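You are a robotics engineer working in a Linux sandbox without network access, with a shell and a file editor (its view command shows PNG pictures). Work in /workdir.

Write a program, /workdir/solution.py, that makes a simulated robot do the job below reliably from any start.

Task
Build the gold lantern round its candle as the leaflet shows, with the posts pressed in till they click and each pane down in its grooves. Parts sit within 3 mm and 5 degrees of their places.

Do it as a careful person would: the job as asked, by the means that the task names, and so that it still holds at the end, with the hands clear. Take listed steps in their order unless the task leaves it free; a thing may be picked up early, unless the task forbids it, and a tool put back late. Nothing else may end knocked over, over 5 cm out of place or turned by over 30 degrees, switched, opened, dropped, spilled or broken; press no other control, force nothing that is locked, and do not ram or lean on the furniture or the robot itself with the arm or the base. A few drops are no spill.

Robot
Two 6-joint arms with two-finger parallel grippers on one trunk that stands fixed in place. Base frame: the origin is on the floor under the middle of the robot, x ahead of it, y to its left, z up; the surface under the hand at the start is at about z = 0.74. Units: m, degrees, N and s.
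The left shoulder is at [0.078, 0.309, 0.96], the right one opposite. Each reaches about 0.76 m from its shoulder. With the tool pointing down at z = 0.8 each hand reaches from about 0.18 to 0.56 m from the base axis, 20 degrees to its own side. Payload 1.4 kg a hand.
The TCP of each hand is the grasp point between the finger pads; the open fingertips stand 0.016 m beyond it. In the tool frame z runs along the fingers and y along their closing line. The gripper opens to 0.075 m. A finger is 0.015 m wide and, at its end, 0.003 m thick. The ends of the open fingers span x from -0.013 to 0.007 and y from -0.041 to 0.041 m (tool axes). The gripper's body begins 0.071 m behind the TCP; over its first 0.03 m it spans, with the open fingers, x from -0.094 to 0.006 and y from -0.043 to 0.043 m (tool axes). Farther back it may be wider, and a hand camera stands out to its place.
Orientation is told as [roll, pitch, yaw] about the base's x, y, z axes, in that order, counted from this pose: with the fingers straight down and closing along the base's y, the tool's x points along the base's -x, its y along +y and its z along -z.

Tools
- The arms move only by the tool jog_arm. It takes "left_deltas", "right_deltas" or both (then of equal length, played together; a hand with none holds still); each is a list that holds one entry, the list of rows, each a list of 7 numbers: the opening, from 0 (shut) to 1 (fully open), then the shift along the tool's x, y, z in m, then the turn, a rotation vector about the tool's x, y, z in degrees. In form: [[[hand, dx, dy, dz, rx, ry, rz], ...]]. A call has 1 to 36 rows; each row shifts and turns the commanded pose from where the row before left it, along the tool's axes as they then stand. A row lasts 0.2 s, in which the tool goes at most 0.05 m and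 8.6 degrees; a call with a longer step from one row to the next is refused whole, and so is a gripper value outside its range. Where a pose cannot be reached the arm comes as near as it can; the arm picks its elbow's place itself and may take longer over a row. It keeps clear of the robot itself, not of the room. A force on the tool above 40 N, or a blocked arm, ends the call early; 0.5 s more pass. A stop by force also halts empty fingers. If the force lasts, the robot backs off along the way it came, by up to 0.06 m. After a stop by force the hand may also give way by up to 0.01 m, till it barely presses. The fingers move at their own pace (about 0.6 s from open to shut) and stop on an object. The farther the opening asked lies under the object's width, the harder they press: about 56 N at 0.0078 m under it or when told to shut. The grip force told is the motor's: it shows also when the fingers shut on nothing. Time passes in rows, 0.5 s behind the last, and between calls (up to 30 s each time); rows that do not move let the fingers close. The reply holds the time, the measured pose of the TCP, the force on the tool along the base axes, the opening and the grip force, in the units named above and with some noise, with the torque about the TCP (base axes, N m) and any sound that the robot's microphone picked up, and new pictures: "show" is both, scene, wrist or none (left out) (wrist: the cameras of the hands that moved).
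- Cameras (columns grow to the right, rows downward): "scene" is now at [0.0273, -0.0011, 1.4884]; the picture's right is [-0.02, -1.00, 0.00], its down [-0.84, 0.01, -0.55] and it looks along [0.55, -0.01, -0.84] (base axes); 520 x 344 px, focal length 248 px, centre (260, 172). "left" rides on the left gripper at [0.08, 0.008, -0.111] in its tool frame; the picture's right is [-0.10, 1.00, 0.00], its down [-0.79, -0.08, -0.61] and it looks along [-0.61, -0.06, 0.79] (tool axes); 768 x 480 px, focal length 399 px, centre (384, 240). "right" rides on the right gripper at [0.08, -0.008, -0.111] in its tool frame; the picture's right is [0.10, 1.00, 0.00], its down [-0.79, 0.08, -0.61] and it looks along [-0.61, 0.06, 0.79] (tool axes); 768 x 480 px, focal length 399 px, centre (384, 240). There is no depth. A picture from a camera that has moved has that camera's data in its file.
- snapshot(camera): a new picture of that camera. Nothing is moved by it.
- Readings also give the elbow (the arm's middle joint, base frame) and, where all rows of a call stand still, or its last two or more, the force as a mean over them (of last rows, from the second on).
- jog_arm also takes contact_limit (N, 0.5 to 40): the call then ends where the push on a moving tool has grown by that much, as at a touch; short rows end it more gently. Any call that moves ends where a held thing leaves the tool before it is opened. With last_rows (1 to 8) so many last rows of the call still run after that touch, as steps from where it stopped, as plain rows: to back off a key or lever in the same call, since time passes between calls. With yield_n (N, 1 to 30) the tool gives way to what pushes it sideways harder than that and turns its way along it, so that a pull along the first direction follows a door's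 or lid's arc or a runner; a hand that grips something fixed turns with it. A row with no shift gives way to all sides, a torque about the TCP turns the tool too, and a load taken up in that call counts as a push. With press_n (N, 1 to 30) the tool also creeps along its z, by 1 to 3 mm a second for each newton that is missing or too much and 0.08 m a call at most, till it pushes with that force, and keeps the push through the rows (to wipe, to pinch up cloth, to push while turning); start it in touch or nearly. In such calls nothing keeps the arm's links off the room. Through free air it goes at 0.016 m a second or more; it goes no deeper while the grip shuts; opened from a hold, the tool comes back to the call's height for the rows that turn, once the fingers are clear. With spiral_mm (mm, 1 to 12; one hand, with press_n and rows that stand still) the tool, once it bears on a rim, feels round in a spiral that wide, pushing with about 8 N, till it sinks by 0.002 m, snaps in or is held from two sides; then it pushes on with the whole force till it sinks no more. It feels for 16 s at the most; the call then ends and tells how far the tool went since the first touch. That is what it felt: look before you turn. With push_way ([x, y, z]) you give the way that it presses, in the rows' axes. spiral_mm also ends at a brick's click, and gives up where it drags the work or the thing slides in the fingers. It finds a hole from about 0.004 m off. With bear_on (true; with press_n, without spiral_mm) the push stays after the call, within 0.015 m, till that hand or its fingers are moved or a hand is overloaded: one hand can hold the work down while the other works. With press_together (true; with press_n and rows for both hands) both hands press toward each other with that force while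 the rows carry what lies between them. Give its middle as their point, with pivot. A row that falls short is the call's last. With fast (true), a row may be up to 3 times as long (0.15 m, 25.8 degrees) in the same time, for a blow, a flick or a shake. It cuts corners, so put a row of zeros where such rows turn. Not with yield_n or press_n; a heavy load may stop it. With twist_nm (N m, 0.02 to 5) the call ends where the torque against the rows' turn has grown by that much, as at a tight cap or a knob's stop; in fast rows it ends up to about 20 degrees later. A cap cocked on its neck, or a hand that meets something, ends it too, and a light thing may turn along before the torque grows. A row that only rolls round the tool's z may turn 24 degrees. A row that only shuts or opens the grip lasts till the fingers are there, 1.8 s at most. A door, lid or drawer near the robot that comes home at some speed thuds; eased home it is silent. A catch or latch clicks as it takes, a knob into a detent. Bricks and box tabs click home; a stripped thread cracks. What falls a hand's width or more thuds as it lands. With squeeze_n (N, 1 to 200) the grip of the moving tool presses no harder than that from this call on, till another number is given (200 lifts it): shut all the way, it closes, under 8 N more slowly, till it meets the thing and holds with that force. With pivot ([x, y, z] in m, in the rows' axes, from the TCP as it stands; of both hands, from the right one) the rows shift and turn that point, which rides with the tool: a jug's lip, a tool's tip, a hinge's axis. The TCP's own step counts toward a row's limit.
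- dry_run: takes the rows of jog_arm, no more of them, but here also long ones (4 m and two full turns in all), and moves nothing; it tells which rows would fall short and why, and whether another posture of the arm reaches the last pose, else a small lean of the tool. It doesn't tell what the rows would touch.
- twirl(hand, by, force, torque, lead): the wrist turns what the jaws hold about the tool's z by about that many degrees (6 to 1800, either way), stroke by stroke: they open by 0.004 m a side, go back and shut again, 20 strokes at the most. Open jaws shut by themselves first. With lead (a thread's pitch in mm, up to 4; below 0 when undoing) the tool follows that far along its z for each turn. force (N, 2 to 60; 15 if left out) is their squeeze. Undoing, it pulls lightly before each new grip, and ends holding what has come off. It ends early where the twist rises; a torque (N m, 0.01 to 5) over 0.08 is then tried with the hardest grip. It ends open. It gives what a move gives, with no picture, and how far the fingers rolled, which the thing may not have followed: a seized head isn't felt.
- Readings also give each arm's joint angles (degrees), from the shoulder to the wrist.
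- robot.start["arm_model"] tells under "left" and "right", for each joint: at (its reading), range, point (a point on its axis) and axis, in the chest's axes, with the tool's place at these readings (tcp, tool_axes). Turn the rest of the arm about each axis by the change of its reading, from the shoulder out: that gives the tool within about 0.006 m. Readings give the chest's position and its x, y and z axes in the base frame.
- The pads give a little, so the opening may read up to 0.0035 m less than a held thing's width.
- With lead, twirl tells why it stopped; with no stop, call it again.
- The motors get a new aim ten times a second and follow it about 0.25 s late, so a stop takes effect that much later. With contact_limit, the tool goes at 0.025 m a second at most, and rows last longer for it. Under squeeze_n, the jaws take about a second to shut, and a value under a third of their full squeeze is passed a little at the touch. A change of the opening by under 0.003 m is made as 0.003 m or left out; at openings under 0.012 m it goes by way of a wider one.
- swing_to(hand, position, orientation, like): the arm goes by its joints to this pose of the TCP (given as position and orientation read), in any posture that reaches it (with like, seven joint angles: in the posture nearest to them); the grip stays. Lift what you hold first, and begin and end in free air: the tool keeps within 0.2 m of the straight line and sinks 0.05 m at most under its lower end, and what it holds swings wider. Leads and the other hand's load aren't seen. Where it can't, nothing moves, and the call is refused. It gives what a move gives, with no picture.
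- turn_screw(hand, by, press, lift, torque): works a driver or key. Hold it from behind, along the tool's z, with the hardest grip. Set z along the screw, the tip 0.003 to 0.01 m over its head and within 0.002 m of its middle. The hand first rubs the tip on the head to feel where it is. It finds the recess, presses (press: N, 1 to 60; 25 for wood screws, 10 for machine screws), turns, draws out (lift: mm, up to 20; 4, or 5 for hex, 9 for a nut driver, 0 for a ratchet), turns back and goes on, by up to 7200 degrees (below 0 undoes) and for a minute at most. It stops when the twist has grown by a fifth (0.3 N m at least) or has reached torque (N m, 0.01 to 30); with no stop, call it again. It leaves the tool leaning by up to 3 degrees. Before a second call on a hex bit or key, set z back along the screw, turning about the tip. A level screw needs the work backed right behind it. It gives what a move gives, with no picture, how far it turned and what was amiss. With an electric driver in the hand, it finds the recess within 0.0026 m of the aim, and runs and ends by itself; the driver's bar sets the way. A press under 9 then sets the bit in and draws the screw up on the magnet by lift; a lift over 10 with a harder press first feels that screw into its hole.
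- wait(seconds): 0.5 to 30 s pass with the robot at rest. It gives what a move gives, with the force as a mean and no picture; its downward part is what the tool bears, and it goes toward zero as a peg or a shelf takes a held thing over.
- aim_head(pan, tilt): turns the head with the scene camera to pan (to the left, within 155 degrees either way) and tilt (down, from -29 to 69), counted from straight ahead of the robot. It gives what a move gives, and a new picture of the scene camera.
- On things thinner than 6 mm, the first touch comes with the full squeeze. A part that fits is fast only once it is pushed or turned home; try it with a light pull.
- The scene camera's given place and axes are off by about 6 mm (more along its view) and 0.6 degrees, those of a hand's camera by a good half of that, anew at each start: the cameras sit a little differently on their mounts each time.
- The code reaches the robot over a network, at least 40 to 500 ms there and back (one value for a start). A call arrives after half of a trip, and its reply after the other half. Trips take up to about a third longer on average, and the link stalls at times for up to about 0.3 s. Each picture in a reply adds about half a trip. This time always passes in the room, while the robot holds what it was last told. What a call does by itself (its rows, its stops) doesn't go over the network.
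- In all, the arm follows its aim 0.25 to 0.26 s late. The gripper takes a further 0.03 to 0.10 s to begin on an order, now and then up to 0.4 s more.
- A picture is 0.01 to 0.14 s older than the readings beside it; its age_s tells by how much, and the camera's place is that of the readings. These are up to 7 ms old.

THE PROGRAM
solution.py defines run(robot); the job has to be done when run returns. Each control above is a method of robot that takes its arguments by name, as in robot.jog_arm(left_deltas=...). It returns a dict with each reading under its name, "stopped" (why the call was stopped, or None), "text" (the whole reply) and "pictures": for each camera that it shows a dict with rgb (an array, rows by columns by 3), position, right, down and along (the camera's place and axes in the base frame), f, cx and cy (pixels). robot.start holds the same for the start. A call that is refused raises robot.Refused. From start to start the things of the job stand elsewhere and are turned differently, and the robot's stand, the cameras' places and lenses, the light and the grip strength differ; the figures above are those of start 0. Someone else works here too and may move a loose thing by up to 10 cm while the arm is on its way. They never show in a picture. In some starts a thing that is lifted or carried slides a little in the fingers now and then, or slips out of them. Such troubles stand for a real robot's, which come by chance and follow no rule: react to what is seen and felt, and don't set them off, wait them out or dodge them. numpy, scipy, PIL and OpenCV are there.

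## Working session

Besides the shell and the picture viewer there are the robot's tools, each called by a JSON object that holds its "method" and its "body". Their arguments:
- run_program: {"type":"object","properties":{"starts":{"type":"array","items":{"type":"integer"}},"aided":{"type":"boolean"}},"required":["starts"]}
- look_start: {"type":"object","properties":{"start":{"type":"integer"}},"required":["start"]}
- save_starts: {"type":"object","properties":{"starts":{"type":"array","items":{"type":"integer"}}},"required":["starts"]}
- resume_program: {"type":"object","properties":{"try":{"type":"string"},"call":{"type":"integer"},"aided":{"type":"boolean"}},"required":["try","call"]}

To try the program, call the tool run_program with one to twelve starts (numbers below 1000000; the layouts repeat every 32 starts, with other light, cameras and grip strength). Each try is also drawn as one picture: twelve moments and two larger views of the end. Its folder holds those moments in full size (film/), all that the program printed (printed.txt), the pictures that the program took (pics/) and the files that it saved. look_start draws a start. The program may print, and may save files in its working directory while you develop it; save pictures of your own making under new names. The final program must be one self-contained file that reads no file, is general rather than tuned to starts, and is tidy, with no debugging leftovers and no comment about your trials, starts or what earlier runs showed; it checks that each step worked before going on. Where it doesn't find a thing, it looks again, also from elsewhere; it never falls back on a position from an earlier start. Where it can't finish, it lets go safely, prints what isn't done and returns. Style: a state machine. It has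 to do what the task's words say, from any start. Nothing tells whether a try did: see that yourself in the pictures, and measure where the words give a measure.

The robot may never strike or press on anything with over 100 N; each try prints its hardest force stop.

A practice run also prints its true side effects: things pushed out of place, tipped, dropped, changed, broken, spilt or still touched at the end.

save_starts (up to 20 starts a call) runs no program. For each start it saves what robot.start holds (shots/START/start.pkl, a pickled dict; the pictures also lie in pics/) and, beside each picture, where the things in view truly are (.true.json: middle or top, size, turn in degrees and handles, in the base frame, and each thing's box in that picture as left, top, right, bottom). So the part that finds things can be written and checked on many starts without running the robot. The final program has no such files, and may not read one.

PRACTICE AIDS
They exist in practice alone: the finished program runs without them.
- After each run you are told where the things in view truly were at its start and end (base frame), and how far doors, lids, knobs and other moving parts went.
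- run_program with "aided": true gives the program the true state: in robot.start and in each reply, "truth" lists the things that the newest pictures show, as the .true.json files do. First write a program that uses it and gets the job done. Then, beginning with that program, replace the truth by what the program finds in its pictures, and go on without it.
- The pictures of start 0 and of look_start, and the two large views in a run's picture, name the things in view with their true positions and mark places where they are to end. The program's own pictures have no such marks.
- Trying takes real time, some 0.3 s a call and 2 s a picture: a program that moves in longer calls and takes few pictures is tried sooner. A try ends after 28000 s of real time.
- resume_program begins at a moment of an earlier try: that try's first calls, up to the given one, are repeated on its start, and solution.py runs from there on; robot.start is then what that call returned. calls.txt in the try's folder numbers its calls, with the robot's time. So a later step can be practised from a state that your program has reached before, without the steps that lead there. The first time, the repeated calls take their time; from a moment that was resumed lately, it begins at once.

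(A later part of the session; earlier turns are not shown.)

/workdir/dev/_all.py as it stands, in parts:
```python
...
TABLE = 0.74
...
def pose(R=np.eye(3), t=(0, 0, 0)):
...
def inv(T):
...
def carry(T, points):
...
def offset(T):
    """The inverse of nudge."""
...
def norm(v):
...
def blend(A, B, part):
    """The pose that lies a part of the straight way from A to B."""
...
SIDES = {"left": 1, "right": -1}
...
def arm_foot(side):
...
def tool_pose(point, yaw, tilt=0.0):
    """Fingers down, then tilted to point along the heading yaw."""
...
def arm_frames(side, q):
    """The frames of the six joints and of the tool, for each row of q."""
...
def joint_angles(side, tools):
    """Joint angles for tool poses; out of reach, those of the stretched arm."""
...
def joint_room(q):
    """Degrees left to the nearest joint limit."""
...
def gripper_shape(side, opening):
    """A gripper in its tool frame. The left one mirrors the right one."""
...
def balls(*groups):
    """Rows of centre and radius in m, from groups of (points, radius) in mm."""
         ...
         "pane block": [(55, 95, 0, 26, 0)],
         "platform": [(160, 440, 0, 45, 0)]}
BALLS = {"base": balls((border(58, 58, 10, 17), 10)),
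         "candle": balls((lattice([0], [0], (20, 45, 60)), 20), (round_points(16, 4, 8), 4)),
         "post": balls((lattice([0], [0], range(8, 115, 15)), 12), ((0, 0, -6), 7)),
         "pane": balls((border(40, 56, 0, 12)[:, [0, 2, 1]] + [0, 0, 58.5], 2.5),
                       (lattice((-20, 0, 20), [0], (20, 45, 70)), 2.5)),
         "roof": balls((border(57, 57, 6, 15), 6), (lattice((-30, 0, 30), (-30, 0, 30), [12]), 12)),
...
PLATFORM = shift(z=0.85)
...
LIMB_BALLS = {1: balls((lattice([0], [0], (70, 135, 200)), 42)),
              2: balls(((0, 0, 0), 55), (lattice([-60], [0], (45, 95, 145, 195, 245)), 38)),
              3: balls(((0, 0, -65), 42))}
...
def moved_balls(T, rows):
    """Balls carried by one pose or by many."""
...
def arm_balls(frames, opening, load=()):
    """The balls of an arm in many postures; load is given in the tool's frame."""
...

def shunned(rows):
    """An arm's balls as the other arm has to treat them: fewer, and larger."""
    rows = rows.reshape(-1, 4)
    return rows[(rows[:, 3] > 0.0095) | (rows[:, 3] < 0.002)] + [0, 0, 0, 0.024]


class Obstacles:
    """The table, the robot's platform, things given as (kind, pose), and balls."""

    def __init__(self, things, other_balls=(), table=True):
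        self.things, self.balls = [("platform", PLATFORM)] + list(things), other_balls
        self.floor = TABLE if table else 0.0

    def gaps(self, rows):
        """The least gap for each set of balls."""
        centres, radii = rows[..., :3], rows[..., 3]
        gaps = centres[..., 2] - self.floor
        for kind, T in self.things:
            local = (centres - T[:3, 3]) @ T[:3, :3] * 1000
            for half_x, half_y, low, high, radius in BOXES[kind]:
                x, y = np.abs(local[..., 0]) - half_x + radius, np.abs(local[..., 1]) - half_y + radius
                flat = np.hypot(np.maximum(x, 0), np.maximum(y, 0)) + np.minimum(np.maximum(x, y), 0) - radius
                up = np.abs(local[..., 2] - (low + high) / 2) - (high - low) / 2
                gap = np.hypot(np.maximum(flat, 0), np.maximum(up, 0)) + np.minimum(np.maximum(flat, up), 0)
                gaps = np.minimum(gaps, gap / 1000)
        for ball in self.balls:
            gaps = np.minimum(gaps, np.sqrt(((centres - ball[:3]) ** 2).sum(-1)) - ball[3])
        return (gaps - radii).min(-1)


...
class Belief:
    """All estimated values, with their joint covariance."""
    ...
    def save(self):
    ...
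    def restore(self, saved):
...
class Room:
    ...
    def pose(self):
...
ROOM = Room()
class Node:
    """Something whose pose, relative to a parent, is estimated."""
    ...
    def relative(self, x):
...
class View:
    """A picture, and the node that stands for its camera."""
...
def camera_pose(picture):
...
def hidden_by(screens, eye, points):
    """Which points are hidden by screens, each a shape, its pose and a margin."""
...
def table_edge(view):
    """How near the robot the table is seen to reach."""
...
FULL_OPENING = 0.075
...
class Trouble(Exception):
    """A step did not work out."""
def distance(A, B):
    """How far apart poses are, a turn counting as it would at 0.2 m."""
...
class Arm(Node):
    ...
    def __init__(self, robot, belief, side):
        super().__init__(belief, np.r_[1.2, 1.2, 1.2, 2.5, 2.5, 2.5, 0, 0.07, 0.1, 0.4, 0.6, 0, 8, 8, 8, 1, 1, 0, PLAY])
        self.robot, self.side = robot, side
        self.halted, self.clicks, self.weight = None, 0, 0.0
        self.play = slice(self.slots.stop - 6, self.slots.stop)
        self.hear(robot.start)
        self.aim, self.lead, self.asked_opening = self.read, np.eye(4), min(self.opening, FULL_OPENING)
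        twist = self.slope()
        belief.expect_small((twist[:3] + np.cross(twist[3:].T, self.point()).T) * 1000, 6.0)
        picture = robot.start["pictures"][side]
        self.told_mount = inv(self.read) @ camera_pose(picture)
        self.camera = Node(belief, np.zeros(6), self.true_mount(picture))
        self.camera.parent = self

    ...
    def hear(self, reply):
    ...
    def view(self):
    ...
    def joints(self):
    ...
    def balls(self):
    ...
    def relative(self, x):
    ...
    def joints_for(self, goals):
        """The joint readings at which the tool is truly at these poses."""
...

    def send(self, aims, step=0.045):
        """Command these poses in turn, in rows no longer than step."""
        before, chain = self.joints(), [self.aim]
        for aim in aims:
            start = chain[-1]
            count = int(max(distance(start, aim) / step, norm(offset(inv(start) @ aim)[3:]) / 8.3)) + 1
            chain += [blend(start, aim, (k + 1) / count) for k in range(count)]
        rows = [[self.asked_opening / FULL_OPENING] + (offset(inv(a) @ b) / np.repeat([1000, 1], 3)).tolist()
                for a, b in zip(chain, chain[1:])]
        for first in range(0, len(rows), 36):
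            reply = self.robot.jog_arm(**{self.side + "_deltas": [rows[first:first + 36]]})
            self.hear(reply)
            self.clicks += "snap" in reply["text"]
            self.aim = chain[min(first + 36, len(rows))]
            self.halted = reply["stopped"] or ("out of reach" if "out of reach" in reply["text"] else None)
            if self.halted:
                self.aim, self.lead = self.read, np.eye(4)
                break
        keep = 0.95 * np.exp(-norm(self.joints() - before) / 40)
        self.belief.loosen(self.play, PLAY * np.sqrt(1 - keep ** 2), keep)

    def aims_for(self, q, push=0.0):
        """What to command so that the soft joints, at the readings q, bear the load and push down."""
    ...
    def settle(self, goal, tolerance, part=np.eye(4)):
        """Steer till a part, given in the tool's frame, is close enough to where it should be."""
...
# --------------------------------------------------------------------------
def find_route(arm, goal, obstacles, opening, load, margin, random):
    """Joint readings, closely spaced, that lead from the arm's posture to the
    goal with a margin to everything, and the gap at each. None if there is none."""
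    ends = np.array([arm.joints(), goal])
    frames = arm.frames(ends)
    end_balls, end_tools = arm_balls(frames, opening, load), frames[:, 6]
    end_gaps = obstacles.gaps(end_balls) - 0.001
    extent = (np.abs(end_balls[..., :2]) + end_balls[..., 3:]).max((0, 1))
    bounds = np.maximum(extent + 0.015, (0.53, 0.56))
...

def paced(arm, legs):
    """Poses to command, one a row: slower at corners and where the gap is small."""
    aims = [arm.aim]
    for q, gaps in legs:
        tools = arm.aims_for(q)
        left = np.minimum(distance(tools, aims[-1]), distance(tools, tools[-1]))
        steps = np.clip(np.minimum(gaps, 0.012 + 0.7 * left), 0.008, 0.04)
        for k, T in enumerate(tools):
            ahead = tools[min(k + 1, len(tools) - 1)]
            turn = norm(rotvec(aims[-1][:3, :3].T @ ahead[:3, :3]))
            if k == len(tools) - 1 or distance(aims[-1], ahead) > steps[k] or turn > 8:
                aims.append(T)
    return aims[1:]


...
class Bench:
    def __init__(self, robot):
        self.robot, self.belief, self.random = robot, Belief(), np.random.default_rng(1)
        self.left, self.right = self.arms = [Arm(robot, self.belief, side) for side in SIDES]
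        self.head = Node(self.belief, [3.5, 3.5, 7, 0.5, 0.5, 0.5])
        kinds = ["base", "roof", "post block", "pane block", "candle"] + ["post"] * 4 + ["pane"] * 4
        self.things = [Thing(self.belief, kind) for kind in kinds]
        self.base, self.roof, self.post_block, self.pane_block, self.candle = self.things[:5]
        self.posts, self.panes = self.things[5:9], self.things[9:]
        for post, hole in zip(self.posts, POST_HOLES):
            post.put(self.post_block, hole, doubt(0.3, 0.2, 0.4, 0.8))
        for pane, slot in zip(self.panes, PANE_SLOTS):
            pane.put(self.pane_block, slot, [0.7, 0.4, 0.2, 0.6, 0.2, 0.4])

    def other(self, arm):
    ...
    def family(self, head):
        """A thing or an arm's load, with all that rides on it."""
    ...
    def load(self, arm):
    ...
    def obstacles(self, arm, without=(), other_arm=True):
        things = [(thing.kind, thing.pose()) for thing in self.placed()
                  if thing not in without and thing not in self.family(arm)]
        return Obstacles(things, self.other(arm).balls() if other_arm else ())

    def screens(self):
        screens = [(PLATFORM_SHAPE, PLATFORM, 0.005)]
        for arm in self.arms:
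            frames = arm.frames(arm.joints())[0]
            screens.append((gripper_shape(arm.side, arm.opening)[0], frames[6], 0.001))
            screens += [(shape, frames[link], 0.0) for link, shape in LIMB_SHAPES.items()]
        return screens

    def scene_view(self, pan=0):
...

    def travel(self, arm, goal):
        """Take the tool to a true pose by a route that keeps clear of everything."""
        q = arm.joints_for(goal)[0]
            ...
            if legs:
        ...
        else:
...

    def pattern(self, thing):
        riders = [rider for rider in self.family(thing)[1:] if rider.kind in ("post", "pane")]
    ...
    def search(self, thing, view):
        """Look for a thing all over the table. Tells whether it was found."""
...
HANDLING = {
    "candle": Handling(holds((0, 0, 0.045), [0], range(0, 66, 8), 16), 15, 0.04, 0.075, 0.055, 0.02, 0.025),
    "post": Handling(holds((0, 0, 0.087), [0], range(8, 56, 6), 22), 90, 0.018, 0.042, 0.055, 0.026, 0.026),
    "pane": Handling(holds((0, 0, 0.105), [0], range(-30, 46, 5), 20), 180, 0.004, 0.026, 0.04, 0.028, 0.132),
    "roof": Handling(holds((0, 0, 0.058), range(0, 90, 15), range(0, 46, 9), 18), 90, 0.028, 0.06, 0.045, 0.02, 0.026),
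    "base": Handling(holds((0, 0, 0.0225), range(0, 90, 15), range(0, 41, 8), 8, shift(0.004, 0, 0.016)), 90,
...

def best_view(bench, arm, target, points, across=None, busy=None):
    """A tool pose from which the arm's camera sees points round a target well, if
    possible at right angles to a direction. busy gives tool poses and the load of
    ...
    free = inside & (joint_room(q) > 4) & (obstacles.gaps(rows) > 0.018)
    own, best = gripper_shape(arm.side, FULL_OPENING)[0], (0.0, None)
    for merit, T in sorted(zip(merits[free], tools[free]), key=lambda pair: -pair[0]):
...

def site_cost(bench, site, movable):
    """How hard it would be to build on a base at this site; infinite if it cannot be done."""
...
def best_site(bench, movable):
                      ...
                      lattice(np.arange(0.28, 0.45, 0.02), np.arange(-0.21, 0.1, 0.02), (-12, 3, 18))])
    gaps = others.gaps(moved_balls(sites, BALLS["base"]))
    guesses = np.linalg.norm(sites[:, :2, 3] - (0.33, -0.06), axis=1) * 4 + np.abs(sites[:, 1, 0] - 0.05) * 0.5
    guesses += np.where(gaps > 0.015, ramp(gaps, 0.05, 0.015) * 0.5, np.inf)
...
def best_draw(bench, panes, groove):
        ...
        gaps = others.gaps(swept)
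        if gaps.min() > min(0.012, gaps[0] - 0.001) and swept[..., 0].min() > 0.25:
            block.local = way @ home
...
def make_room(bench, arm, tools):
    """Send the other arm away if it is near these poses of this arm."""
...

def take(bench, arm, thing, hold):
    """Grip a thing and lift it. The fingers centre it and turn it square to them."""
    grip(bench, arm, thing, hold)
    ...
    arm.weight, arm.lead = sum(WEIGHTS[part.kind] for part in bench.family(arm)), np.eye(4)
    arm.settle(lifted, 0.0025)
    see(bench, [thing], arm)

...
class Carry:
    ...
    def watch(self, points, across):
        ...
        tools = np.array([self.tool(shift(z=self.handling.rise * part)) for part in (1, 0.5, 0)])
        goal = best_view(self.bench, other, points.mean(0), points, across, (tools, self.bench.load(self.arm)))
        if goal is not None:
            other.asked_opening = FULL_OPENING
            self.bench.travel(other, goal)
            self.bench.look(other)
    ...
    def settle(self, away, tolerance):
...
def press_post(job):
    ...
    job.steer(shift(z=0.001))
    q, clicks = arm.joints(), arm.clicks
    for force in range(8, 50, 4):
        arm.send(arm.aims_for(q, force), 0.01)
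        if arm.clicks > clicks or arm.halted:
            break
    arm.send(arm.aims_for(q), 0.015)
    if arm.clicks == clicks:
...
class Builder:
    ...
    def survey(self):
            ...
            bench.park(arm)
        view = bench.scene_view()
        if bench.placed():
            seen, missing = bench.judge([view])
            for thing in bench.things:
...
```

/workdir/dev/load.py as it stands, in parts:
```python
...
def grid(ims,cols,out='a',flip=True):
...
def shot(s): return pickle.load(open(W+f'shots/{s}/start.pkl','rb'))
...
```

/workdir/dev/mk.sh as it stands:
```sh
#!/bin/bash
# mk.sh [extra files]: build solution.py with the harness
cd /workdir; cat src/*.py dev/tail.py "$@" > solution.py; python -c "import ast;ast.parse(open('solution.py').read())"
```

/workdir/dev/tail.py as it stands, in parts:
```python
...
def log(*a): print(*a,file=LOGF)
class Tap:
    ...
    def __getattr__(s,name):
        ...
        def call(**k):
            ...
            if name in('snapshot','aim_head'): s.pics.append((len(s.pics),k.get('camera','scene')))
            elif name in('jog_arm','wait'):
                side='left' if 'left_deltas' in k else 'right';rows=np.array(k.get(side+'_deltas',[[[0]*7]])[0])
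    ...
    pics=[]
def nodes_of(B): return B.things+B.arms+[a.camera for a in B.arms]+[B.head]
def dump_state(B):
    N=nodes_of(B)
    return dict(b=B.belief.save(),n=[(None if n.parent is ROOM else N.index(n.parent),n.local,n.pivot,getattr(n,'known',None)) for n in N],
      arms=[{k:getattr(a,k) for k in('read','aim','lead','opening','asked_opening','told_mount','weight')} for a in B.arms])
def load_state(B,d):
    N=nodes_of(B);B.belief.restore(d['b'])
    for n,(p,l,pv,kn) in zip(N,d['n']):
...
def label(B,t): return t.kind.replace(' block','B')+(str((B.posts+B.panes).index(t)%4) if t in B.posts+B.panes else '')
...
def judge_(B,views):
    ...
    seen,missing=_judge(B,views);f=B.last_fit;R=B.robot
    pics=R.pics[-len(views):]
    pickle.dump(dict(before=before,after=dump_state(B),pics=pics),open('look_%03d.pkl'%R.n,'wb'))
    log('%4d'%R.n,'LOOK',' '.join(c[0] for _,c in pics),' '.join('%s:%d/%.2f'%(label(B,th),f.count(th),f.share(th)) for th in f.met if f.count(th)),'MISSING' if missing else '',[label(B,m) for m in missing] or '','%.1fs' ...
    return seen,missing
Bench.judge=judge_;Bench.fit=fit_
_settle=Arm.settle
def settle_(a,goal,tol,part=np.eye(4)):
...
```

```bash
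cd /workdir; cut -c1-900 runs/020_start6/printed.txt | head -4; tail -3 runs/020_start6/log.txt; cat runs/020_start6/calls.txt | tail -5
```

```text
{'stopped': None, 'text': 'every row is in reach', 'every row is in reach': '', 'truth': [{'name': 'lantern base', 'centre': [0.363, -0.038, 0.754], 'size': [0.136, 0.136, 0.029], 'yaw': -152.0, 'tilt': 0, 'foot_top_z': [0.74, 0.769]}, {'name': 'lantern candle', 'centre': [0.444, -0.173, 0.78], 'size': [0.04, 0.04, 0.08], 'yaw': 25.0, 'tilt': 0, 'foot_top_z': [0.74, 0.82]}, {'name': 'lantern roof', 'centre': [0.279, 0.23, 0.776], 'size': [0.127, 0.127, 0.072], 'yaw': -21.0, 'tilt': 0, 'foot_top_z': [0.74, 0.812]}, {'name': 'trellis pane', 'centre': [0.381, -0.325, 0.804], 'size': [0.085, 0.004, 0.117], 'yaw': -74.0, 'tilt': 0, 'foot_top_z': [0.746, 0.863]}, {'name': 'trellis pane', 'centre': [0.429, -0.312, 0.804], 'size': [0.085, 0.004, 0.117], 'yaw': -74.0, 'tilt': 0, 'foot_top_z': [0.746, 0.863]}, {'name': 'trellis pane', 'centre': [0.477, -0.298, 0.804], 'size': [0.085, 0.004, 0.117]
{'stopped': None, 'text': "right hand would fall short: row 2, 3 (row 2: the arm would meet the robot's body; short by 0.064 m and 0.0 degrees; another posture of the arm reaches the last pose)", 'right hand would fall short': "row 2, 3 (row 2: the arm would meet the robot's body; short by 0.064 m and 0.0 degrees; another posture of the arm reaches the last pose)", 'truth': [{'name': 'lantern base', 'centre': [0.363, -0.038, 0.754], 'size': [0.136, 0.136, 0.029], 'yaw': -152.0, 'tilt': 0, 'foot_top_z': [0.74, 0.769]}, {'name': 'lantern candle', 'centre': [0.444, -0.173, 0.78], 'size': [0.04, 0.04, 0.08], 'yaw': 25.0, 'tilt': 0, 'foot_top_z': [0.74, 0.82]}, {'name': 'lantern roof', 'centre': [0.279, 0.23, 0.776], 'size': [0.127, 0.127, 0.072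], 'yaw': -21.0, 'tilt': 0, 'foot_top_z': [0.74, 0.812]}, {'name': 'trellis pane', 'centre': [0.381, -0.325, 0.804], 'size': [0.085, 0.004, 0.117], 'y
Traceback (most recent call last):
5 9.8 s snapshot
6 10.3 s snapshot
7 10.9 s dry_run
8 11.1 s dry_run
9 13.3 s jog_arm
```

```bash
cd /workdir; cat > dev/x5.py <<'E'
def run(robot):
    robot=Tap(robot);b=Builder(robot);B=b.bench;b.survey()
    a=B.right;rng=np.random.default_rng(0);out=[]
    B.travel(a,tool_pose((0.33,-0.17,0.98),20,10))
    q0=a.joints()
    while len(out)<260:
        T=tool_pose((rng.uniform(0.0,0.35),rng.uniform(-.45,.25),rng.uniform(.8,1.15)),rng.uniform(-100,140),rng.uniform(-35,70))
        q=joint_angles('right',T)[0]
        if joint_room(q)<3: continue
        Q=np.linspace(q0,q,37)[1:];chain=[a.aim]+list(arm_frames('right',Q)[:,6])
        rows=[[1]+(offset(inv(x)@y)/np.repeat([1000,1],3)).tolist() for x,y in zip(chain,chain[1:])]
        out.append((Q,robot.dry_run(right_deltas=[rows])['text']))
    pickle.dump((out,B.left.joints()),open('probe.pkl','wb'))
    try: B.travel(a,tool_pose((0.40,-0.16,1.0),20,-25));a.view()
    except Trouble as t: print(t)
    robot.aim_head(pan=100,tilt=60);robot.aim_head(pan=150,tilt=69)
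E
bash dev/mk.sh dev/x5.py
```

```text
(no output)
```

{"method": "run_program", "body": {"starts": [6], "aided": true}}

```text
start 6: the program ran to its end; ended at 86 s after 270 calls; force stops 0; side effects: none; picture: runs/021_start6/film.png
truly, at the start (base frame, m): lantern base middle [0.363, -0.038, 0.754], turned -152.0 degrees; lantern candle middle [0.444, -0.173, 0.78], turned 25.0 degrees; lantern roof middle [0.279, 0.23, 0.776], turned -21.0 degrees; trellis pane middle [0.381, -0.325, 0.804], turned -74.0 degrees; trellis pane middle [0.429, -0.312, 0.804], turned -74.0 degrees; trellis pane middle [0.477, -0.298, 0.804], turned -74.0 degrees; trellis pane middle [0.525, -0.285, 0.804], turned -74.0 degrees; lantern post middle [0.501, 0.422, 0.813], turned -98.0 degrees; lantern post middle [0.492, 0.363, 0.813], turned -98.0 degrees; lantern post middle [0.484, 0.303, 0.813], turned -98.0 degrees; lantern post middle [0.475, 0.244, 0.813], turned -98.0 degrees; slotted block middle [0.453, -0.305, 0.753], turned -74.0 degrees; post block middle [0.488, 0.333, 0.75], turned -98.0 degrees
truly, at the end (base frame, m): lantern base middle [0.363, -0.038, 0.754], turned -152.0 degrees; lantern candle middle [0.444, -0.173, 0.78], turned 25.0 degrees; lantern roof middle [0.279, 0.23, 0.776], turned -21.0 degrees; trellis pane middle [0.381, -0.325, 0.804], turned -74.0 degrees; trellis pane middle [0.429, -0.312, 0.804], turned -74.0 degrees; trellis pane middle [0.477, -0.298, 0.804], turned -74.0 degrees; trellis pane middle [0.525, -0.285, 0.804], turned -74.0 degrees; lantern post middle [0.501, 0.422, 0.813], turned -98.0 degrees; lantern post middle [0.492, 0.363, 0.813], turned -98.0 degrees; lantern post middle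 [0.484, 0.303, 0.813], turned -98.0 degrees; lantern post middle [0.475, 0.244, 0.813], turned -98.0 degrees; slotted block middle [0.453, -0.305, 0.753], turned -74.0 degrees; post block middle [0.488, 0.333, 0.75], turned -98.0 degrees; lantern leaflet middle [0.732, -0.02, 0.873], turned -90.0 degrees
the right arm did not get there: out of reach
```

```bash
cd /workdir/dev; ls ../runs/021_start6/pics | tail -5; cat > t9.py <<'E'
from load import *
import re,collections
import matplotlib
E
python t9.py 2>&1 | tail -1
cat > t9.py <<'E'
from load import *
import re,collections
out,ql=pickle.load(open(W+'runs/021_start6/probe.pkl','rb'))
print(collections.Counter(re.sub(r'[\d.]+','',t.split('(')[1].split(';')[0]) if '(' in t else t for Q,t in out))
ok=[];bad=[]
for Q,t in out:
    n=36
    if '(' in t:
        n=int(re.search(r'\(row (\d+)',t).group(1))-1
        if 'body' in t: bad.append(Q[n])
    ok+=list(Q[:n])
ok=np.array(ok);bad=np.array(bad);print(len(ok),len(bad))
Bo=arm_balls(arm_frames('right',ok),.075);Bb=arm_balls(arm_frames('right',bad),.075)
pickle.dump((Bo,Bb,ok,bad),open('probe_b.pkl','wb'))
P=Obstacles([],table=False)
nl=sum(len(v) for v in LIMB_BALLS.values())
def feats(R):
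    c,r=R[...,:3],R[...,3]
    mast=(np.hypot(c[...,0]+.0,c[...,1])-r)
    foot=(np.hypot(np.hypot(c[...,0]-.06,c[...,1]+.3),np.maximum(c[...,2]-.96,0))-r)[:,3:]
    up=np.linalg.norm(c[:,nl:,None]-c[:,None,:3],axis=-1)-r[:,nl:,None]-r[:,None,:3]
    return np.stack([P.gaps(R),mast.min(1),foot.min(1),up.min((1,2))],1)*1000
Fo,Fb=feats(Bo),feats(Bb)
print('ok min',np.percentile(Fo,[0,.3,1,3],axis=0))
print(Fb[np.argsort(Fb[:,0])].round().astype(int).tolist())
E
python t9.py
```

```text
007_right.png
284_scene.json
284_scene.png
285_scene.json
285_scene.png
ModuleNotFoundError: No module named 'matplotlib'
Counter({'every row is in reach': 186, "row : the arm would meet the robot's body": 72, 'row : the arm would meet the other arm': 2})
8863 72
ok min [[-49.7  -17.26  44.27 -15.16]
 [-30.72   2.38  56.83  -3.35]
 [-22.71  27.77  72.93  13.1 ]
 [ -4.91  67.72  91.18  39.04]]
[[-52, 125, 200, 182], [-52, 78, 225, 261], [-50, 62, 217, 209], [-50, 33, 132, 112], [-49, 103, 218, 235], [-37, 10, 216, 242], [-29, 184, 53, 86], [-25, 39, 198, 70], [-25, 63, 216, 165], [-25, 70, 126, 88], [-25, 88, 131, 111], [-25, 51, 215, 147], [-25, 119, 117, 91], [-25, -13, 210, 88], [-24, 64, 217, 133], [-24, 99, 134, 110], [-24, 73, 222, 182], [-24, 41, 62, 72], [-24, 60, 222, 205], [-23, 39, 223, 234], [-23, 137, 218, 226], [-23, 78, 106, 52], [-23, 99, 76, 62], [-22, 49, 221, 210], [-22, 96, 142, 62], [-22, 138, 50, 18], [-21, -24, 212, 185], [-18, 218, 127, 104], [-16, 50, 213, 152], [-16, 232, 58, -9], [-15, 88, 193, 133], [-14, 102, 74, 36], [-14, 170, 66, 62], [-14, 124, 220, 255], [-12, 80, 220, 218], [-12, 155, 141, 58], [-11, 150, 96, 85], [-11, 237, 100, 85], [-9, 91, 208, 155], [-9, -25, 217, 243], [-7, 46, 218, 207], [-7, 147, 168, 86], [-5, 139, 221, 251], [-5, 209, 149, 122],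 [-5, 258, 45, 9], [-5, 188, 65, 57], [-4, 257, 96, 85], [-4, -5, 217, 132], [-4, -21, 220, 117], [-3, 124, 61, -15], [-3, 118, 225, 144], [2, 148, 210, 112], [4, 271, 115, 83], [6, 146, 216, 125], [7, 280, 56, 5], [7, 265, 72, 21], [8, 113, 59, 44], [18, 229, 74, -16], [23, -12, 210, 177], [26, 200, 62, 36], [28, 203, 64, 30], [39, 118, 84, -15], [43, 166, 57, -16], [60, 245, 53, -20], [60, 246, 45, -7], [64, 256, 50, -4], [66, 228, 48, -15], [67, 118, 48, -12], [74, -17, 210, 136], [75, -3, 214, 186], [92, -18, 212, 154], [93, -24, 211, 162]]
```

```bash
cd /workdir/dev; python - <<'E'
from load import *
f=sorted(glob.glob(W+'runs/021_start6/pics/*scene.png'))[-2:]
grid([cv2.imread(x) for x in f],2,flip=False)
E
```

```text
(no output)
```

View /workdir/view/a.png

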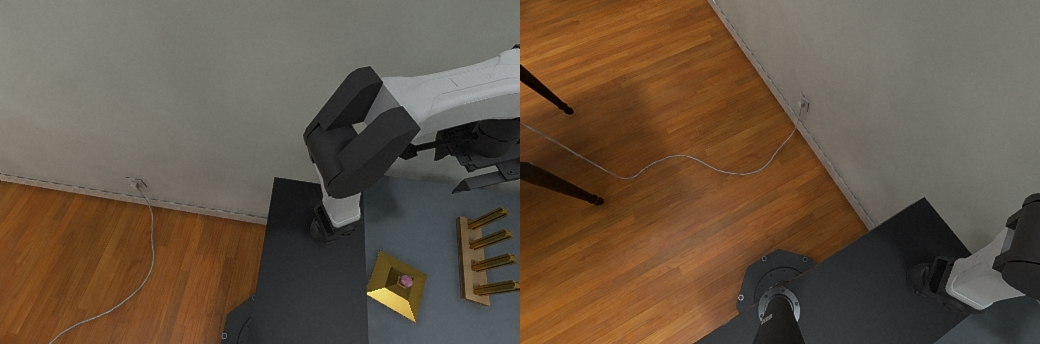

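```bash
cd /workdir; cat > dev/ed.py <<'E'
def sub(f,a,b):
    import glob
    f=glob.glob('/workdir/src/%s*'%f)[0] if f[:2].isdigit() else f
    s=open(f).read();assert s.count(a)==1,(f,a,s.count(a));open(f,'w').write(s.replace(a,b))
def between(f,a,b,new):
    import glob
    f=glob.glob('/workdir/src/%s*'%f)[0] if f[:2].isdigit() else f
    s=open(f).read();assert s.count(a)==1,(f,a,s.count(a));i=s.index(a);j=s.index(b,i+1) if b else len(s);open(f,'w').write(s[:i]+new+s[j:])
E
cd dev; python - <<'E'
from ed import *
sub('26','''         "platform": [(160, 440, 0, 45, 0)]}''','''         "platform": [(160, 440, 0, 45, 0), (35, 40, 45, 700, 30)]}''')
sub('26','''def shunned(rows):''','''def self_gaps(side, rows):
    """How far the hand, among an arm's balls, is from that arm's foot and upper arm."""
    hand = rows[..., sum(map(len, LIMB_BALLS.values())):, :]
    foot = np.broadcast_to(np.c_[arm_foot(side) - np.outer((0, 0.05), Z), (0.06, 0.06)], rows.shape[:-2] + (2, 4))
    near = np.concatenate([foot, rows[..., :len(LIMB_BALLS[1]), :]], -2)
    spans = np.linalg.norm(hand[..., :, None, :3] - near[..., None, :, :3], axis=-1)
    return (spans - hand[..., :, None, 3] - near[..., None, :, 3]).min((-1, -2)) - 0.008


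def shunned(rows):''')
between('26','class Obstacles:','    def gaps','''class Obstacles:
    """The table, the robot's platform, things given as (kind, pose), and balls.
    For the arm of a given side, its own body counts too."""

    def __init__(self, things, other_balls=(), table=True, side=None):
        self.things, self.balls = [("platform", PLATFORM)] + list(things), other_balls
        self.floor, self.side = TABLE if table else 0.0, side

''')
sub('26','''        return (gaps - radii).min(-1)''','''        return np.minimum((gaps - radii).min(-1), self_gaps(self.side, rows) if self.side else 1.0)''')
sub('48','''self.other(arm).balls() if other_arm else ())''','''self.other(arm).balls() if other_arm else (), side=arm.side)''')

between('40','    def send(self','            self.hear(reply)','''    def rows(self, chain):
        return [[self.asked_opening / FULL_OPENING] + (offset(inv(a) @ b) / np.repeat([1000, 1], 3)).tolist()
                for a, b in zip(chain, chain[1:])]

    def allowed(self, aims):
        """Whether the robot would follow these commands."""
        rows = self.rows([self.aim] + list(aims)[::-(len(aims) // 36 + 1)][::-1])
        return "fall short" not in self.robot.dry_run(**{self.side + "_deltas": [rows]})["text"]

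    def send(self, aims, step=0.045):
        """Command these poses in turn, in rows no longer than step."""
        before, chain = self.joints(), [self.aim]
        for aim in aims:
            start = chain[-1]
            count = int(max(distance(start, aim) / step, norm(offset(inv(start) @ aim)[3:]) / 8.3)) + 1
            chain += [blend(start, aim, (k + 1) / count) for k in range(count)]
        rows = self.rows(chain)
        for first in range(0, len(rows), 36):
            reply = self.robot.jog_arm(**{self.side + "_deltas": [rows[first:first + 36]]})
''')
sub('40','''        self.halted, self.clicks, self.weight = None, 0, 0.0
''','''        self.halted, self.clicks, self.weight, self.lifted = None, 0, 0.0, None
''')

between('44','def find_route','def paced','''def way_points(side, ends, count, random):
    """Random postures round the straight way: some with bent joints, some with the tool shifted."""
    q = ends[0] + (ends[1] - ends[0]) * random.choice([0, 0.1, 0.3, 0.5, 0.7, 0.9, 1], (count, 1))
    scatter = random.normal(size=(count, 6)) * random.uniform(0.2, 1.2, (count, 1))
    tools = arm_frames(side, q)[:, 6]
    tools[:, :3, 3] += np.c_[scatter[:, :2], np.abs(scatter[:, 2])] * 0.07
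    q = np.vstack([q + scatter * [10, 22, 22, 25, 12, 12], joint_angles(side, tools)])
    return q[joint_room(q) > 3]


def find_route(arm, goal, obstacles, opening, load, margin, random):
    """Legs that lead from the arm's posture to the goal with a margin to everything, or None.
    A leg is closely spaced joint readings and the gap at each. A load is kept low, over the table."""
    ends = np.array([arm.joints(), goal])
    frames = arm.frames(ends)
    end_balls, end_tools = arm_balls(frames, opening, load), frames[:, 6]
    end_gaps = obstacles.gaps(end_balls) - 0.001
    extent = (np.abs(end_balls[..., :2]) + end_balls[..., 3:]).max((0, 1))
    bounds = np.maximum(extent + 0.015, (0.53, 0.56))
    nearest = min(end_tools[:, 0, 3].min() - 0.015, 0.34) if load else 0.0

    def check(q):
        frames = arm.frames(q)
        rows = arm_balls(frames, opening, load)
        gaps = obstacles.gaps(rows)
        needed = np.minimum(margin, (end_gaps + 0.2 * distance(frames[:, 6, None], end_tools)).min(1))
        within = (np.abs(rows[..., :2]) + rows[..., 3:] < bounds).all((1, 2)) & (frames[:, 6, 0, 3] > nearest)
        return gaps, (gaps >= needed) & within

    def stretch(a, b):
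        return np.linspace(a, b, int(np.abs(b - a) @ [0.6, 0.6, 0.5, 0.4, 0.4, 0.2] / 0.45) + 2)[1:]

    nodes, tried = ends, {}
    for count in (0, 90, 150):
        extra = np.vstack([ends, way_points(arm.side, ends, count, random)]) if count else ends
        nodes = np.vstack([nodes, extra[2:][check(extra)[1][2:]]])
        tools = arm.frames(nodes)[:, 6]
        heights = np.maximum(tools[:, 2, 3] - end_tools[:, 2, 3].min(), 0) * bool(load)
        costs = distance(tools[:, None], tools) * (1 + 4 * (heights[:, None] + heights)) + 0.03
        for _ in range(250):
            lengths, before = dijkstra(costs, indices=0, return_predecessors=True)
            if lengths[1] > 50:
                break
            order = [1]
            while order[0]:
                order.insert(0, before[order[0]])
            legs = list(zip(order, order[1:]))
            for a, b in legs:
                if (a, b) not in tried:
                    q = stretch(nodes[a], nodes[b])
                    tried[a, b] = (q, *check(q))
                if not tried[a, b][2].all():
                    costs[a, b] = costs[b, a] = 99
                    break
            else:
                return [tried[leg][:2] for leg in legs]
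    return None


''')
between('48','    def travel','    def pattern','''    def route(self, arm, goal):
        """Commands that take the tool to a true pose, clear of everything; None if there are none."""
        q, obstacles = arm.joints_for(goal), self.obstacles(arm)
        if joint_room(q[0]) < -2 or not arm.allowed(arm.aims_for(q)) and not arm.allowed(arm.aims_for(q)):
            pass
        opening = arm.opening if self.family(arm) else max(arm.opening, arm.asked_opening)
        for margin, wary in ((0.025, 0.0), (0.014, 0.0), (0.014, 0.02), (0.007, 0.0), (0.007, 0.01)):
            obstacles.balls = self.other(arm).balls() + [0, 0, 0, wary]
            legs = find_route(arm, q[0], obstacles, opening, self.load(arm), margin, self.random)
            if legs and arm.allowed(paced(arm, legs)):
                return paced(arm, legs)
        return None

    def travel(self, arm, *goals):
        """Go to the first of these poses that there is a way to."""
        for goal in goals:
            aims = self.route(arm, goal)
            if aims:
                arm.lead = np.eye(4)
                arm.send(aims)
                if arm.halted or distance(arm.pose(), goal) > 0.03:
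                    raise Trouble(f"the {arm.side} arm did not get there: {arm.halted}")
                return
        raise Trouble(f"the {arm.side} arm has no free way")

    def park(self, arm):
        """Take a hand aside; with a load, back to where it lifted that."""
        s = SIDES[arm.side]
        goal = arm.lifted if self.family(arm) else tool_pose((0.27, 0.40 * s, 1.03), 15 * s, 20)
        if distance(arm.pose(), goal) > 0.03:
            self.travel(arm, goal)

''')
sub('48','''        if joint_room(q[0]) < -2 or not arm.allowed(arm.aims_for(q)) and not arm.allowed(arm.aims_for(q)):
            pass
''','')
sub('48','''        self.head = Node(self.belief, [3.5, 3.5, 7, 0.5, 0.5, 0.5])
''','''        self.head, self.edge = Node(self.belief, [3.5, 3.5, 7, 0.5, 0.5, 0.5]), None
''')
sub('48','''    def screens(self):''','''    def on_table(self, rows):
        """Whether sets of balls lie wholly behind the table's near edge."""
        return (rows[..., 0] - rows[..., 3]).min(-1) > self.edge + 0.005

    def screens(self):''')
sub('52','''    gaps = others.gaps(moved_balls(sites, BALLS["base"]))
''','''    sites = sites[bench.on_table(moved_balls(sites, BALLS["base"]))]
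    gaps = others.gaps(moved_balls(sites, BALLS["base"]))
''')
sub('52','''swept[..., 0].min() > 0.25:''','''bench.on_table(swept[-1]):''')
sub('52','''def best_view(bench, arm, target, points, across=None, busy=None):
    """A tool pose from''','''def best_views(bench, arm, target, points, across=None, busy=None):
    """A few tool poses from''')
between('52','    own, best = gripper_shape','def site_cost','''    own, best = gripper_shape(arm.side, FULL_OPENING)[0], [(0.0, None)] * 4
    for merit, T in sorted(zip(merits[free], tools[free]), key=lambda pair: -pair[0]):
        if merit <= best[-1][0]:
            break
        camera = T @ arm.camera.local
        seen = carry(inv(camera), points)
        shown = (np.abs(seen[:, :2]) < seen[:, 2:] * (0.9, 0.57)).all(1)
        shown &= ~hidden_by(screens + [(own, T, 0.003)], camera[:3, 3], points)
        merit *= shown.mean() ** 2 * (1 - 0.3 * min(1, float(distance(T, arm.pose())) / 0.3))
        best = sorted(best + [(merit, T)], key=lambda pair: -pair[0])[:4]
    return [T for merit, T in best if merit > 0]


''')
sub('56','''        goal = best_view(self.bench, other, points.mean(0), points, across, (tools, self.bench.load(self.arm)))
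        if goal is not None:
            other.asked_opening = FULL_OPENING
            self.bench.travel(other, goal)''','''        goals = best_views(self.bench, other, points.mean(0), points, across, (tools, self.bench.load(self.arm)))
        if goals:
            other.asked_opening = FULL_OPENING
            self.bench.travel(other, *goals)''')
sub('56','''    arm.settle(lifted, 0.0025)
''','''    arm.lifted = lifted
    arm.settle(lifted, 0.0025)
''')
sub('56','''    q, clicks = arm.joints(), arm.clicks
    for force in range(8, 50, 4):
        arm.send(arm.aims_for(q, force), 0.01)
''','''    q, clicks = arm.joints(), arm.clicks
    for force in range(8, 50, 4):
        if len(job.eyes) > 1 and not arm.allowed(arm.aims_for(q, force)):
            job.bench.park(job.eyes.pop())
        arm.send(arm.aims_for(q, force), 0.01)
''')
sub('60','''        view = bench.scene_view()
''','''        view = bench.scene_view()
        bench.edge = bench.edge or table_edge(view)
''')
sub('60','''        take(bench, arm, thing, hold)
''','''        make_room(bench, arm, HANDLING[thing.kind].turns @ hold, goal)
        take(bench, arm, thing, hold)
''')
sub('60','''make_room(bench, arm, HANDLING[thing.kind].turns @ hold, goal)''','''make_room(bench, arm, [goal @ hold])''')
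sub('/workdir/dev/tail.py',"'told_mount','weight')","'told_mount','weight','lifted')")
sub('/workdir/dev/tail.py',"return dict(b=B.belief.save(),","return dict(edge=B.edge,b=B.belief.save(),")
sub('/workdir/dev/tail.py',"B.belief.restore(d['b'])","B.belief.restore(d['b']);B.edge=d.get('edge',.19)")
sub('/workdir/dev/tail.py',"""            elif name in('jog_arm','wait'):""","""            elif name=='dry_run':
                if 'short' in rep['text']: log('%4d'%s.n,'t DRY',rep['text'][:200])
            elif name in('jog_arm','wait'):""")
sub('/workdir/dev/tail.py',"""    pics=R.pics[-len(views):]
""","""    pics=R.pics[-len(views):]
    for th in old:
        d=offset(inv(old[th])@th.pose()) if th.parent is ROOM else offset(inv(th.relative(before['b'][0][th.slots]))@th.relative(B.belief.x[th.slots]))
        if th.kind=='candle': d[5]=0
        if norm(d[:3])>2.5 or norm(d[3:])>2.5: log('     SHIFT',label(B,th),'in hand' if th.parent in B.arms else '',d)
""")
sub('/workdir/dev/load.py',"    return B","    B.edge=table_edge(View(shot(s)['pictures']['scene'],Node(Belief(),np.zeros(6),camera_pose(shot(s)['pictures']['scene']))))\n    return B")
E
cat p1.py; cd ..; bash dev/mk.sh
```

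```text
from load import *
for s in range(32):
    B=true_bench(s);t=time.time();o='%2d'%s
    for mov in([B.base],[B.base,B.candle]):
        c,T=best_site(B,mov);o+=' | %.2f %s %3d'%(c,T[:2,3],wrap(yaw_of(T),90))
    g=best_grip(B,B.base,T,B.arms);o+=' | base %.2f %s'%(g[0],g[1].side)
    g=best_grip(B,B.candle,T@CANDLE_PLACE,B.arms);o+=' | candle %.2f %s'%(g[0],g[1].side)
    g=best_grip(B,B.candle,B.base.pose()@CANDLE_PLACE,B.arms);o+=' first %.2f %s'%(g[0],g[1].side)
    print(o,round(time.time()-t,1))
```

```bash
cd /workdir; for s in 3 4 7 8; do echo start $s; grep -h "snap" runs/019_start$s/log.txt | sed 's/  */ /g' | cut -c1-140; done; grep -h LEFT runs/019_start[378]/log.txt | sed 's/  */ /g'
```

```text
start 3
 80 t112.9 l 3 rows sum [12.6 -4.9 12.2] at [375.5 -92.1 851.7] F [1.1, -0.1, 16.8] op 0.0174 ['heard: snap'] 
 116 t167.1 l 3 rows sum [ 7.6 6.8 10.9] at [ 274.4 -102.5 855. ] F [1.3, -1.3, 17.4] op 0.0174 ['heard: snap'] 
 159 t220.2 l 3 rows sum [9.4 5.6 9.1] at [362.8 -0.4 850. ] F [-0.4, 0.0, 23.7] op 0.0175 ['heard: snap'] 
 195 t265.7 l 2 rows sum [7.1 6.6 7.1] at [268.1 -3.4 850. ] F [-0.6, -0.8, 26.1] op 0.0174 ['heard: snap'] 
start 4
 92 t139.0 l 4 rows sum [14.7 9.2 11.1] at [ 356.8 -113.5 848. ] F [-0.4, -0.3, 24.9] op 0.0173 ['heard: snap'] 
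start 7
 89 t122.5 l 4 rows sum [11. 9.5 12.1] at [ 338.2 -113.3 856.9] F [0.4, -0.1, 14.3] op 0.0174 ['heard: snap'] 
 125 t171.2 l 3 rows sum [ 8.2 10. 10.4] at [ 237.3 -118.5 855.3] F [0.0, -2.4, 21.1] op 0.0174 ['heard: snap'] 
 161 t215.2 l 3 rows sum [10.8 8.6 8. ] at [332.3 -15.1 851.9] F [-1.2, 0.2, 22.8] op 0.0174 ['heard: snap'] 
 207 t284.6 l 3 rows sum [8.2 9.6 6.8] at [235.3 -25. 858.6] F [0.3, -0.3, 14.8] op 0.0174 ['heard: snap'] 
start 8
 79 t118.6 r 2 rows sum [6. 7.7 3.8] at [ 310.7 -230.3 845.7] F [2.0, 0.9, 25.0] op 0.0174 ['heard: snap'] 
 114 t170.6 l 4 rows sum [14.4 -4.1 12.4] at [ 234.6 -185.8 846.3] F [-0.9, 1.6, 21.4] op 0.0174 ['heard: snap'] 
 145 t216.0 l 3 rows sum [12.4 4.4 11.9] at [ 336.2 -116. 847.6] F [-0.8, 3.9, 13.2] op 0.0174 ['heard: snap'] 
 179 t259.1 l 3 rows sum [ 9.2 -3.9 9.7] at [251. -92.1 848. ] F [-1.7, 1.2, 25.6] op 0.0174 ['heard: snap'] 
 LEFT base left [ 0.48 -1.41 1.26 -0.49 -0.15 -0.2 ] [ 0.51 -1.73 0.01 -0. -0. -0.39]
 LEFT candle left [-0.13 -0.32 0.4 -0.13 0.05 -0.19] [-0.28 -0.09 -0.21 -0.08 -0.33 -0. ]
 LEFT post0 left [-0.14 -0.39 0.42 -0.1 0.1 0.1 ] [ 0.34 -0.3 0.09 0.05 0.18 -0.31]
 LEFT post3 left [-0.65 -0.35 0.79 -0.41 0.14 0.06] [-0.12 -0.09 0.49 0.04 -0. -0.26]
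 LEFT post2 left [-0.59 -0. 0.48 -0.38 0.02 0.05] [ 0.22 -0.07 0.24 0.12 -0. -0.3 ]
 LEFT post1 left [ 0.83 -1.15 0.32 -0.15 -0.15 0.3 ] [ 0.19 0.04 0.39 -0. 0.15 -0.11]
 LEFT pane1 right [0.46 0.68 0.09 0.13 0.02 0.07] [ 0.22 0.04 -0.03 0.13 0.08 0.16]
 LEFT pane2 right [-0.83 -0.51 -0.22 -0.16 0.02 0.02] [-0.3 0.03 -0.29 0.27 -0.13 -0.01]
 LEFT pane3 right [-0.59 -0.03 -0.36 -0.07 0.25 0.06] [-0.03 0.02 -0.65 0.07 -0.13 -0.25]
 LEFT pane0 right [-0.35 0.2 0.95 -0.11 0.53 0.24] [-0.11 -0.04 0.7 -0.21 -0.13 0.12]
 LEFT roof left [ 0.89 -1.02 2.57 0.36 0.24 0.2 ] [ 0.15 -0.55 2.37 0.52 -0.16 -0.03]
 LEFT base right [ 1.77 -0.03 0.74 0.18 -0.41 0.04] [ 1.95 -0.49 0. 0.01 -0.01 -0. ]
 LEFT candle left [ 1.07 0.03 -0.2 0.01 -0.15 -0.01] [-0.06 0.08 0.09 -0.01 -0.06 0. ]
 LEFT post0 left [ 0.31 1.27 0.86 0.35 -0.17 0.19] [ 0.02 0.06 0.32 -0.05 0.05 -0.08]
 LEFT post1 left [ 0.44 1.4 0.82 0.52 -0.19 -0.1 ] [ 0.06 -0. 0.48 0.05 0.06 -0.41]
 LEFT post2 left [-0.43 0. 0.34 -0.09 0.41 0.24] [-0.3 -0.01 0.24 -0.09 0.11 0.03]
 LEFT post3 left [-0.16 0.14 1.05 0.09 0.46 0.37] [-0.32 -0.11 0.49 0.01 -0.08 -0.15]
 LEFT pane0 right [ 0.54 0.87 0.44 0.08 -0.07 -0.24] [ 0.21 0.01 0.37 -0.03 0.15 -0.24]
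 LEFT pane1 right [-0.21 -0.24 -0.02 0.04 -0.13 -0.11] [-0.14 0.16 -0.19 0.38 -0.13 -0.1 ]
 LEFT pane2 right [-0.63 0.12 -0.37 0.11 -0.03 -0.08] [ 0.04 0.04 -0.5 0.03 0.18 -0.04]
 LEFT candle right [-0.27 0.34 -0.14 0.21 0.11 0.08] [-0.31 -0.18 -0.17 0.18 -0.44 -0. ]
 LEFT base right [ 1.07 0.05 -0.04 0.05 -0.13 0.14] [ 2.03 2.16 -0.02 0.01 0.01 0.55]
 LEFT post3 right [-2.13 0.59 0.66 0.37 0.47 0.35] [-0.02 0.13 0.09 -0.11 -0.24 0.12]
 LEFT post1 left [ 1.58 0.49 1.16 0.09 -0.46 0.24] [ 0.33 -0.11 0.37 0.08 -0.17 0.2 ]
 LEFT post0 left [-0.25 0.8 0.45 0.01 0.2 0.14] [ 0.15 0.04 0.12 -0.12 -0.17 -0.24]
 LEFT post2 left [-0.05 -1.8 1.61 -0.14 -0.33 -0.02] [ 0.07 -0.06 -0.05 0.08 -0.07 -0.04]
 LEFT pane1 right [-0.15 0.82 3.84 0.11 0.2 -0.44] [-0.18 0.25 -0.1 0.07 -0.04 -0.51]
 LEFT pane2 right [-0. -0.05 -0.01 -0.12 -0.08 -0.26] [ 0.01 0.04 -0.13 0.4 -0.02 -0.28]
 LEFT pane3 right [-1.38 -0.17 0. -0.15 0.46 -0.26] [-0.33 -0.24 -0.88 0.2 -0.45 -0.26]
 LEFT pane0 right [-0.5 0.13 0.23 -0.05 0.37 -0.04] [-0.13 0.06 0.09 0.17 -0.14 0.02]
 LEFT roof right [-0.46 -0.22 2.74 -0.1 -0.08 -0.06] [-0.14 -0.01 1.39 -0.36 -0.76 -0.04]
```

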